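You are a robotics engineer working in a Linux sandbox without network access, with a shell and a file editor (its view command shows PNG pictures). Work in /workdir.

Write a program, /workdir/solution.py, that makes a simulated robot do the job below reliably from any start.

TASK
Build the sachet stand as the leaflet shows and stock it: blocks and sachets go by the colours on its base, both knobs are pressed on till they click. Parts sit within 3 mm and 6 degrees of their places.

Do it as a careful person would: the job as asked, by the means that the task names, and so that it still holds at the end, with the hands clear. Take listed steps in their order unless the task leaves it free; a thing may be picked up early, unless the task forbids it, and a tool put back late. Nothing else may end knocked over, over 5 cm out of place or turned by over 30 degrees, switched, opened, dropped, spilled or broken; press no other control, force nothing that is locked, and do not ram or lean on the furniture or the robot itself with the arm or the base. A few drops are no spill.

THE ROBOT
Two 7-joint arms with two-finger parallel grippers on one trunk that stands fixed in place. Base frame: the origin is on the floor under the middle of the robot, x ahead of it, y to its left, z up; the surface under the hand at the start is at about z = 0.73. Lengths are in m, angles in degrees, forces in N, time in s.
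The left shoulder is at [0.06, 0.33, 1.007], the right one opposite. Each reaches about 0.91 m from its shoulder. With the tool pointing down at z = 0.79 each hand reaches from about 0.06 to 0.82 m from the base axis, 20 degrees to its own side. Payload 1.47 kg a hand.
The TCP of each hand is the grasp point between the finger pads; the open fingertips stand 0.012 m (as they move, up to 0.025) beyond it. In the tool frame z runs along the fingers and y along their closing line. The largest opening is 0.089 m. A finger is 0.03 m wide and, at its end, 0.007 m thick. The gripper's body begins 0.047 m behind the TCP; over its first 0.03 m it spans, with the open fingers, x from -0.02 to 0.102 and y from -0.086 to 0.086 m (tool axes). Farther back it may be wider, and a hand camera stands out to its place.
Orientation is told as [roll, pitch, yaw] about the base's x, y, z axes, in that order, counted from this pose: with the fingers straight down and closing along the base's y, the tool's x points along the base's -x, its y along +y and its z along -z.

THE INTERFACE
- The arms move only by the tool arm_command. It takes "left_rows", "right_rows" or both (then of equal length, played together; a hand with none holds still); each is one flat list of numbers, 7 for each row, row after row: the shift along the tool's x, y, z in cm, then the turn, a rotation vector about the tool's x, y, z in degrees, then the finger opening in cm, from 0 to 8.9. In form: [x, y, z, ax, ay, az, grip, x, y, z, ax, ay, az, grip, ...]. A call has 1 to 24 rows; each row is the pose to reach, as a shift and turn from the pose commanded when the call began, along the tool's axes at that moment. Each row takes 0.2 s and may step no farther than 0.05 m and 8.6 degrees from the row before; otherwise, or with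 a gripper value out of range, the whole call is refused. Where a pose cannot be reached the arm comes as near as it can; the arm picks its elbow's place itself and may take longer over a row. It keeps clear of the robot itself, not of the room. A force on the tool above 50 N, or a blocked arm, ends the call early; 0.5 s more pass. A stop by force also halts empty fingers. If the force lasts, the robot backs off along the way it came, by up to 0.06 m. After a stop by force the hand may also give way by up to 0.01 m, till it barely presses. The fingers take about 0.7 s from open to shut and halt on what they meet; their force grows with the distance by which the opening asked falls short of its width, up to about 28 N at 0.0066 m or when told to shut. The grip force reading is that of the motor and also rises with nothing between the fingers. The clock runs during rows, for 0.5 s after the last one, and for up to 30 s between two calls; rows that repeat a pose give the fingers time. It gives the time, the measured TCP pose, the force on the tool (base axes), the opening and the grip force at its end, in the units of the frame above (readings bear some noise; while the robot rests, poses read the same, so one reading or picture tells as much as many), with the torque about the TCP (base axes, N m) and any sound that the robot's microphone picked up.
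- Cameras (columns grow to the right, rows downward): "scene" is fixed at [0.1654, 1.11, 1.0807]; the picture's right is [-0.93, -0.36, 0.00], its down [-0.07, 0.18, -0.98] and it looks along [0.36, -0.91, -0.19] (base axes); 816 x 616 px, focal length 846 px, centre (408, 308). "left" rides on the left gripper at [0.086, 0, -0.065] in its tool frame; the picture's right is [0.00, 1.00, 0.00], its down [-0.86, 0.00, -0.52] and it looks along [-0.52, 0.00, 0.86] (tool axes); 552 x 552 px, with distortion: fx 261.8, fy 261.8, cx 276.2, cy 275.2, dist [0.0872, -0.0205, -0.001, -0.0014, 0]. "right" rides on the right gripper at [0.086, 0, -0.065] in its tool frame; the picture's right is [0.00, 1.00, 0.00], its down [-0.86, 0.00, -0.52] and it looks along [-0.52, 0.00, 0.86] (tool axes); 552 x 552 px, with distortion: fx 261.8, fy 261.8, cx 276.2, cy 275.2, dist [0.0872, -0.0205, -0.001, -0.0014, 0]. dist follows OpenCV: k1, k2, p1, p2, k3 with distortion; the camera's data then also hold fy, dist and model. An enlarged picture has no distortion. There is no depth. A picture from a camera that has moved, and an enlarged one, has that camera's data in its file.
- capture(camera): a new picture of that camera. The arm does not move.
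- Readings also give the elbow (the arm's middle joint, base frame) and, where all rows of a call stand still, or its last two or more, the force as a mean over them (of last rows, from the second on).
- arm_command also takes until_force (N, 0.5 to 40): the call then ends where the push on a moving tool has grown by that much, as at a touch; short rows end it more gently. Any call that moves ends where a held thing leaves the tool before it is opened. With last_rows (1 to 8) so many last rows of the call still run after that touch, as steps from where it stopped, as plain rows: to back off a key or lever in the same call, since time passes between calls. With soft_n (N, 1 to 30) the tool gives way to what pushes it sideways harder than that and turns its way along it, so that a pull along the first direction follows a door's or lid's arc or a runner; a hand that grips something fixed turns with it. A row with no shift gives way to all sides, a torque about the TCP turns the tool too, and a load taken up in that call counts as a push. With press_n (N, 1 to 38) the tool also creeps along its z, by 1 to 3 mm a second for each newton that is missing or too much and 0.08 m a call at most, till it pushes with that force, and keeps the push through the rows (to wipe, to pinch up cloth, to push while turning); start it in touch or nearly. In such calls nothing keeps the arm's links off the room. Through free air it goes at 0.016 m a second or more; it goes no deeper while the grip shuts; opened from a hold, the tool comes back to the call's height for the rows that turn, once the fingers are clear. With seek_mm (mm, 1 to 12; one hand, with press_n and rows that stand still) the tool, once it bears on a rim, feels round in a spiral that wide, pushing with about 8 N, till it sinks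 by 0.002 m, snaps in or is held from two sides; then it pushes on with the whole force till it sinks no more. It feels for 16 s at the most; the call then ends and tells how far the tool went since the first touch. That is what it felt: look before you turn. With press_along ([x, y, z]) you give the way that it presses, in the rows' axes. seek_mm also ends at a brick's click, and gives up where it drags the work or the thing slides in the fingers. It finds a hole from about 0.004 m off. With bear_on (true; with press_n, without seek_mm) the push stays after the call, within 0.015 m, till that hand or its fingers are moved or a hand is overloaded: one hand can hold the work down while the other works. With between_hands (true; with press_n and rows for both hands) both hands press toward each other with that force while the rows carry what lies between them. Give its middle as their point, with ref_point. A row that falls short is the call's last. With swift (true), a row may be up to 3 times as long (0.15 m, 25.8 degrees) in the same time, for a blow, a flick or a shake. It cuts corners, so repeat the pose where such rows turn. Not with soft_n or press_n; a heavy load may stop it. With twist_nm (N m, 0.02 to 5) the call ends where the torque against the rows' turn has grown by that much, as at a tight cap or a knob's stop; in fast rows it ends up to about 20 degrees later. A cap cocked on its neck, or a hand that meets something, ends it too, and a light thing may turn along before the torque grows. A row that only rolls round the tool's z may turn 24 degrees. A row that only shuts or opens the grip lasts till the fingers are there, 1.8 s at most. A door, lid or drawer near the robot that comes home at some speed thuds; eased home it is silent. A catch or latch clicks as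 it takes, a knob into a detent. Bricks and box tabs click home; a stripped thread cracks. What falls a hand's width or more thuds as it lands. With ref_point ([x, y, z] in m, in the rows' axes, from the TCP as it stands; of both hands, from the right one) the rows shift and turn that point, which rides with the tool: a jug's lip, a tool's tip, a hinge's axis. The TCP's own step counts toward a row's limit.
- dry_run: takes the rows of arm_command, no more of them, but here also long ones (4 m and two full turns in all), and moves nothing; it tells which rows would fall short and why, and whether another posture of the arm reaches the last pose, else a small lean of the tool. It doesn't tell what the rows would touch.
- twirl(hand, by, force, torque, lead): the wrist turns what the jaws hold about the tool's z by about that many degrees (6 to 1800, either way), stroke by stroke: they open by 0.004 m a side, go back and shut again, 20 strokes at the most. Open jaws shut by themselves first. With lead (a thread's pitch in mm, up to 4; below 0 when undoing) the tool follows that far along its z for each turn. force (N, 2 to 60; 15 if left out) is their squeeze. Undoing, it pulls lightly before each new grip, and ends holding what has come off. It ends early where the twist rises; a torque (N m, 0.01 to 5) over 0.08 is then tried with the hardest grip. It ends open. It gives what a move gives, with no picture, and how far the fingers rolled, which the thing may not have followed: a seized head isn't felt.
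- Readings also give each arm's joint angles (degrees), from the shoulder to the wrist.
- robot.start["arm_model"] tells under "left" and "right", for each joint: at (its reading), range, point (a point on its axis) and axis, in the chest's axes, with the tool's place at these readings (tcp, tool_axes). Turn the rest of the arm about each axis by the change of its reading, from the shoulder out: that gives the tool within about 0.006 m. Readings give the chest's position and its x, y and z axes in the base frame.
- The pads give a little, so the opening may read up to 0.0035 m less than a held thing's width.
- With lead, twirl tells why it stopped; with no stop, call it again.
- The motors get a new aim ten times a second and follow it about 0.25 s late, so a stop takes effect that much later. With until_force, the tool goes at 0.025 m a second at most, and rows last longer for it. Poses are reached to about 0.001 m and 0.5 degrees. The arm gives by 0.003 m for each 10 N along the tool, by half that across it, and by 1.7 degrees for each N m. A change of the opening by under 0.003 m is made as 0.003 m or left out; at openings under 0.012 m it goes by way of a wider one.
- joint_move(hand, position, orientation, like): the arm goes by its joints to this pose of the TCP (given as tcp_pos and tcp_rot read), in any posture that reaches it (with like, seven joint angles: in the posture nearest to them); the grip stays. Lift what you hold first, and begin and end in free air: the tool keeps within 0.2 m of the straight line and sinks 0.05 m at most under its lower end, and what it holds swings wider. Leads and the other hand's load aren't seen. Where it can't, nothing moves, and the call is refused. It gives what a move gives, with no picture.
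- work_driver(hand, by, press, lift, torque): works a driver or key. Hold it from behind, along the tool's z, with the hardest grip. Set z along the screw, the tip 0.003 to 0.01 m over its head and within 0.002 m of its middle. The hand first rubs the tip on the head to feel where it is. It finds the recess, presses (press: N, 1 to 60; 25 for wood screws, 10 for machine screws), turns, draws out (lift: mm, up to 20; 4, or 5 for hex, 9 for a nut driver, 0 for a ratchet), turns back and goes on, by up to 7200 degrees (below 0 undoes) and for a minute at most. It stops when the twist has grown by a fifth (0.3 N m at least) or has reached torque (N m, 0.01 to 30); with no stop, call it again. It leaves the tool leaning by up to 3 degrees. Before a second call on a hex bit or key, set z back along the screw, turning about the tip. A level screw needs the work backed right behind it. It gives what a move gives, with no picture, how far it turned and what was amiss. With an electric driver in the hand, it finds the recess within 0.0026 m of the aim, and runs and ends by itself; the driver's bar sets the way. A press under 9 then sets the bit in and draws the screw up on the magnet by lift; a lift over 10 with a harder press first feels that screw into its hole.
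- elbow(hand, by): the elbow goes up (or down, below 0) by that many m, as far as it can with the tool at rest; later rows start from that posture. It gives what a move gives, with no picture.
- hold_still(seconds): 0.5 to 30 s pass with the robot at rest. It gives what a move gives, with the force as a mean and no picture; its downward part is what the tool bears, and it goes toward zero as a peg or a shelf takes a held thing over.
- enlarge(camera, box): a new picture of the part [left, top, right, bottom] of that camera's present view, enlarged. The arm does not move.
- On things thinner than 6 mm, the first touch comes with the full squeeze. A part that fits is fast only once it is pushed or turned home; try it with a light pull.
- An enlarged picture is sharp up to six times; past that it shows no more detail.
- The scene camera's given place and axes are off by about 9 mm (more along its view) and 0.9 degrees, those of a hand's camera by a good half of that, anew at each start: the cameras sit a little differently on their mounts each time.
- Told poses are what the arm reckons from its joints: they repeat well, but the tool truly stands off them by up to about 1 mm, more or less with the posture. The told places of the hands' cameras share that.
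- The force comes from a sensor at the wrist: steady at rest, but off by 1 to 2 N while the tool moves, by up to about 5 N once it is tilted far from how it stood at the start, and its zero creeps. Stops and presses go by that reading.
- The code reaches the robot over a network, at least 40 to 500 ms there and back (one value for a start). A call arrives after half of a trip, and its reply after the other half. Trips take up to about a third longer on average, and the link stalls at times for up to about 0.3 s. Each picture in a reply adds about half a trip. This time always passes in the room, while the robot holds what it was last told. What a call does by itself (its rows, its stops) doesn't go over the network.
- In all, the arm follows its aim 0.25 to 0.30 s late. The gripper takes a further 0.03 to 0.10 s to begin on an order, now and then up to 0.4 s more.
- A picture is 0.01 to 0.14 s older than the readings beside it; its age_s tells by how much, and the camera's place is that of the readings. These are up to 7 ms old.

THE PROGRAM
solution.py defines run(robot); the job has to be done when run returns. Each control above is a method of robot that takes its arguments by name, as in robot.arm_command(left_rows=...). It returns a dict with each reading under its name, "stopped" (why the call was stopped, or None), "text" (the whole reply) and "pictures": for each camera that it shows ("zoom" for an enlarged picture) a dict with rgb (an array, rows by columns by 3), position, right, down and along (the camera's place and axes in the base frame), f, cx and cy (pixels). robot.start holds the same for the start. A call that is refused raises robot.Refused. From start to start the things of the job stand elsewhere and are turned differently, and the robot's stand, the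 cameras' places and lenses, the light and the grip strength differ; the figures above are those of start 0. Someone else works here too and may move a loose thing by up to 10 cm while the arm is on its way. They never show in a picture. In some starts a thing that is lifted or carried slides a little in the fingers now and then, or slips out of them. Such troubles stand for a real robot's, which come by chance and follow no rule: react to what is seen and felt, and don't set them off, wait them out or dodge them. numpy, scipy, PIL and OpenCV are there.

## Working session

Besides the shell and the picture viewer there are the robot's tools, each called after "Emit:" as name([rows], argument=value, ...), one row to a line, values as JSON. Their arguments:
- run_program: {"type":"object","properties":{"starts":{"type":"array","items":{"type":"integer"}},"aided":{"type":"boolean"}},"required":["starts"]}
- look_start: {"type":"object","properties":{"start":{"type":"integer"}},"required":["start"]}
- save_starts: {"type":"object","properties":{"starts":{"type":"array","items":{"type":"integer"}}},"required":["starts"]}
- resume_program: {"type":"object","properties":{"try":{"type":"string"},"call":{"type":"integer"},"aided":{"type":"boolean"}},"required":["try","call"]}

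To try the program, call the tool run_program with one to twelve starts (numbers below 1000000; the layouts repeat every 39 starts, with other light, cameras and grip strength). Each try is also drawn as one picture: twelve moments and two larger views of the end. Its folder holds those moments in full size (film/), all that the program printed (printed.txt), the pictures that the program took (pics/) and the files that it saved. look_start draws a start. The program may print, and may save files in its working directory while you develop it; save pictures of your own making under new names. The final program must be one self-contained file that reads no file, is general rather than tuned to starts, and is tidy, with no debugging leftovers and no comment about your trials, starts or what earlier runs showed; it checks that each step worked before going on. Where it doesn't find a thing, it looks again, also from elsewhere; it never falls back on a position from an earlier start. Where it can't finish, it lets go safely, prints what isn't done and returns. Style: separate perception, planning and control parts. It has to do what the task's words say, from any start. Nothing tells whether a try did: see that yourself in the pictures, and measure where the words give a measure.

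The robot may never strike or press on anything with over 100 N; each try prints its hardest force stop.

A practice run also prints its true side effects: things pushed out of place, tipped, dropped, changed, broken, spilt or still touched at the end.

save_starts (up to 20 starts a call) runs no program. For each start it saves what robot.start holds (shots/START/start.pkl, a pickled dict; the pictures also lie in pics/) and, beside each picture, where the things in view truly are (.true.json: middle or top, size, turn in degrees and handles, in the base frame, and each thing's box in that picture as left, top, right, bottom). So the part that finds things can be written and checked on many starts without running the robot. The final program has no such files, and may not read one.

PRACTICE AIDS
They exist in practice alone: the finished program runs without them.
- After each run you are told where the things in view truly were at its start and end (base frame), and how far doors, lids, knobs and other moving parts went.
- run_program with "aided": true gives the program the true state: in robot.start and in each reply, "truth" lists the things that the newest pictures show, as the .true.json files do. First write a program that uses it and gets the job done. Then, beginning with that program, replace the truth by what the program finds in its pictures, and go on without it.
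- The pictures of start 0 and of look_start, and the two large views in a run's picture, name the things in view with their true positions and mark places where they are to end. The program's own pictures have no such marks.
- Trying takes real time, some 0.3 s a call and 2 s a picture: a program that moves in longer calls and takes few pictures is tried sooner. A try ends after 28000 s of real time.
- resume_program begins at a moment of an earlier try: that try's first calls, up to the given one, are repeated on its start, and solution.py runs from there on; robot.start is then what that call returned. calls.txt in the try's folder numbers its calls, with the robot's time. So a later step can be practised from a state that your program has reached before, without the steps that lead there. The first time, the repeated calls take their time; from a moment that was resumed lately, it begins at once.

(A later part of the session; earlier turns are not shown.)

View /workdir/tmp/ends.png

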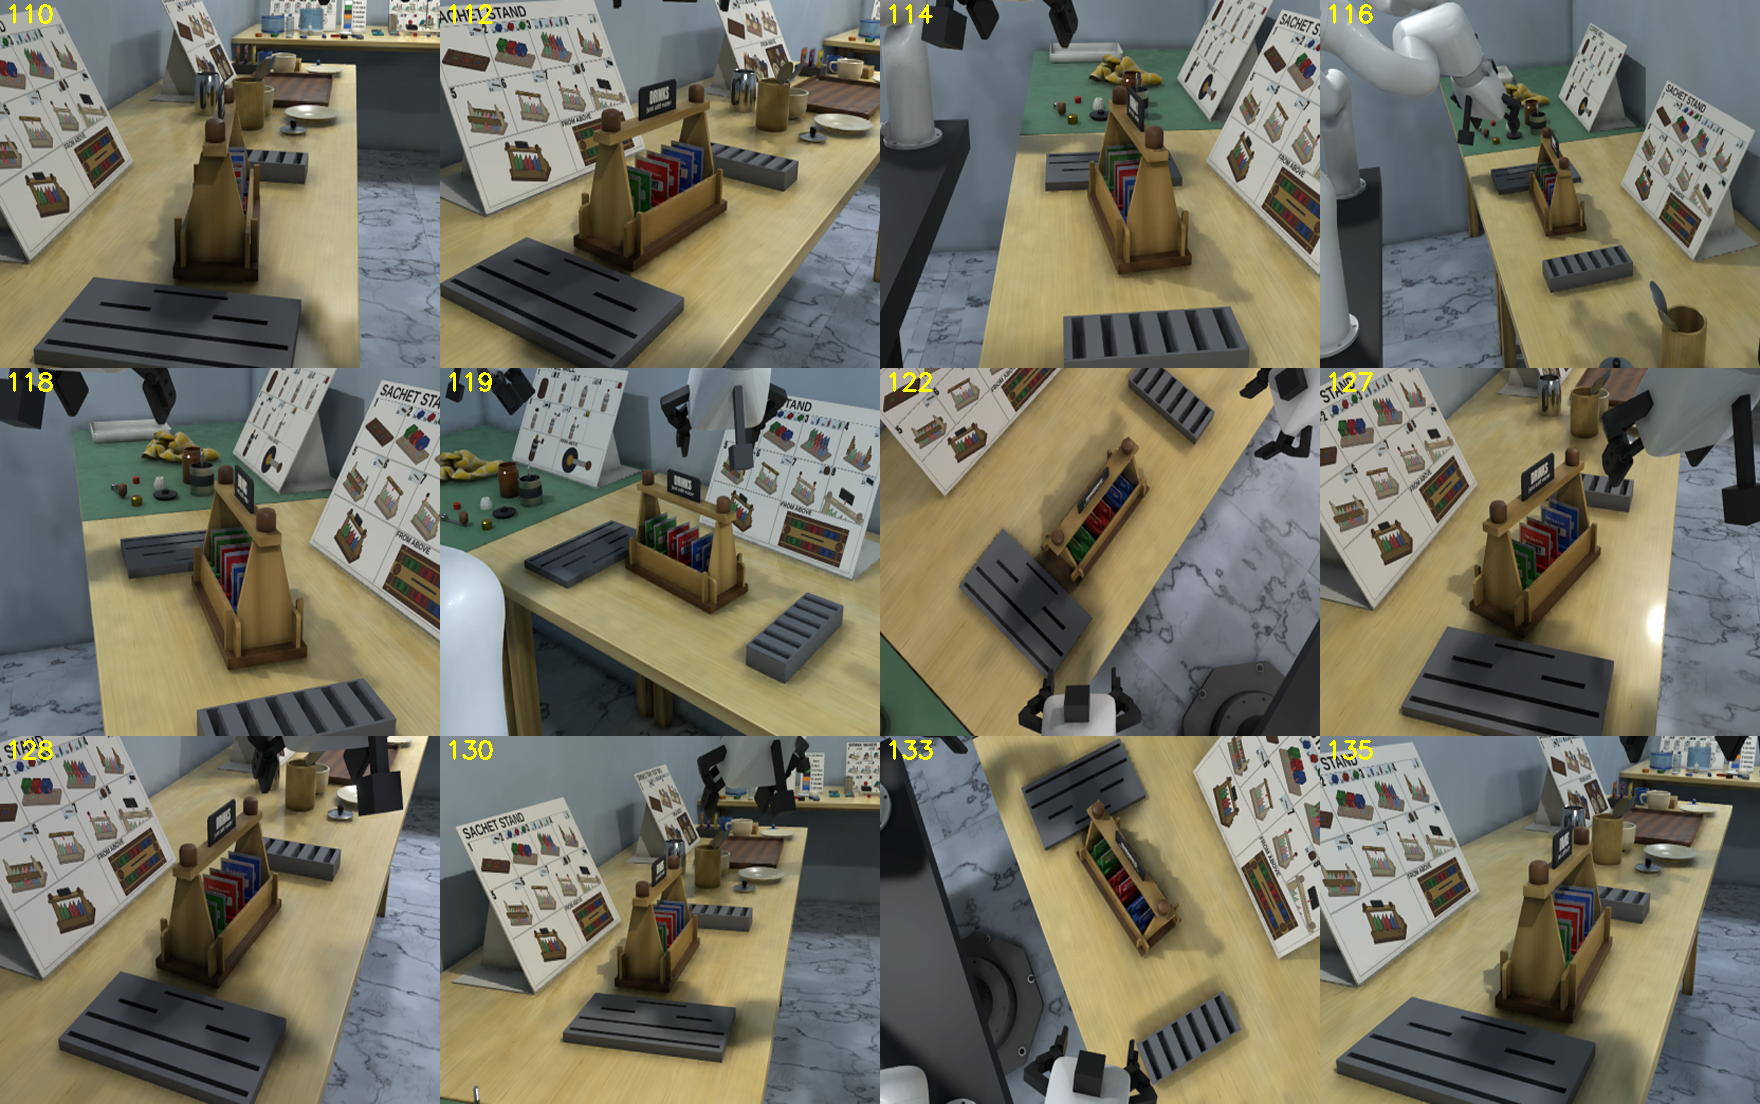

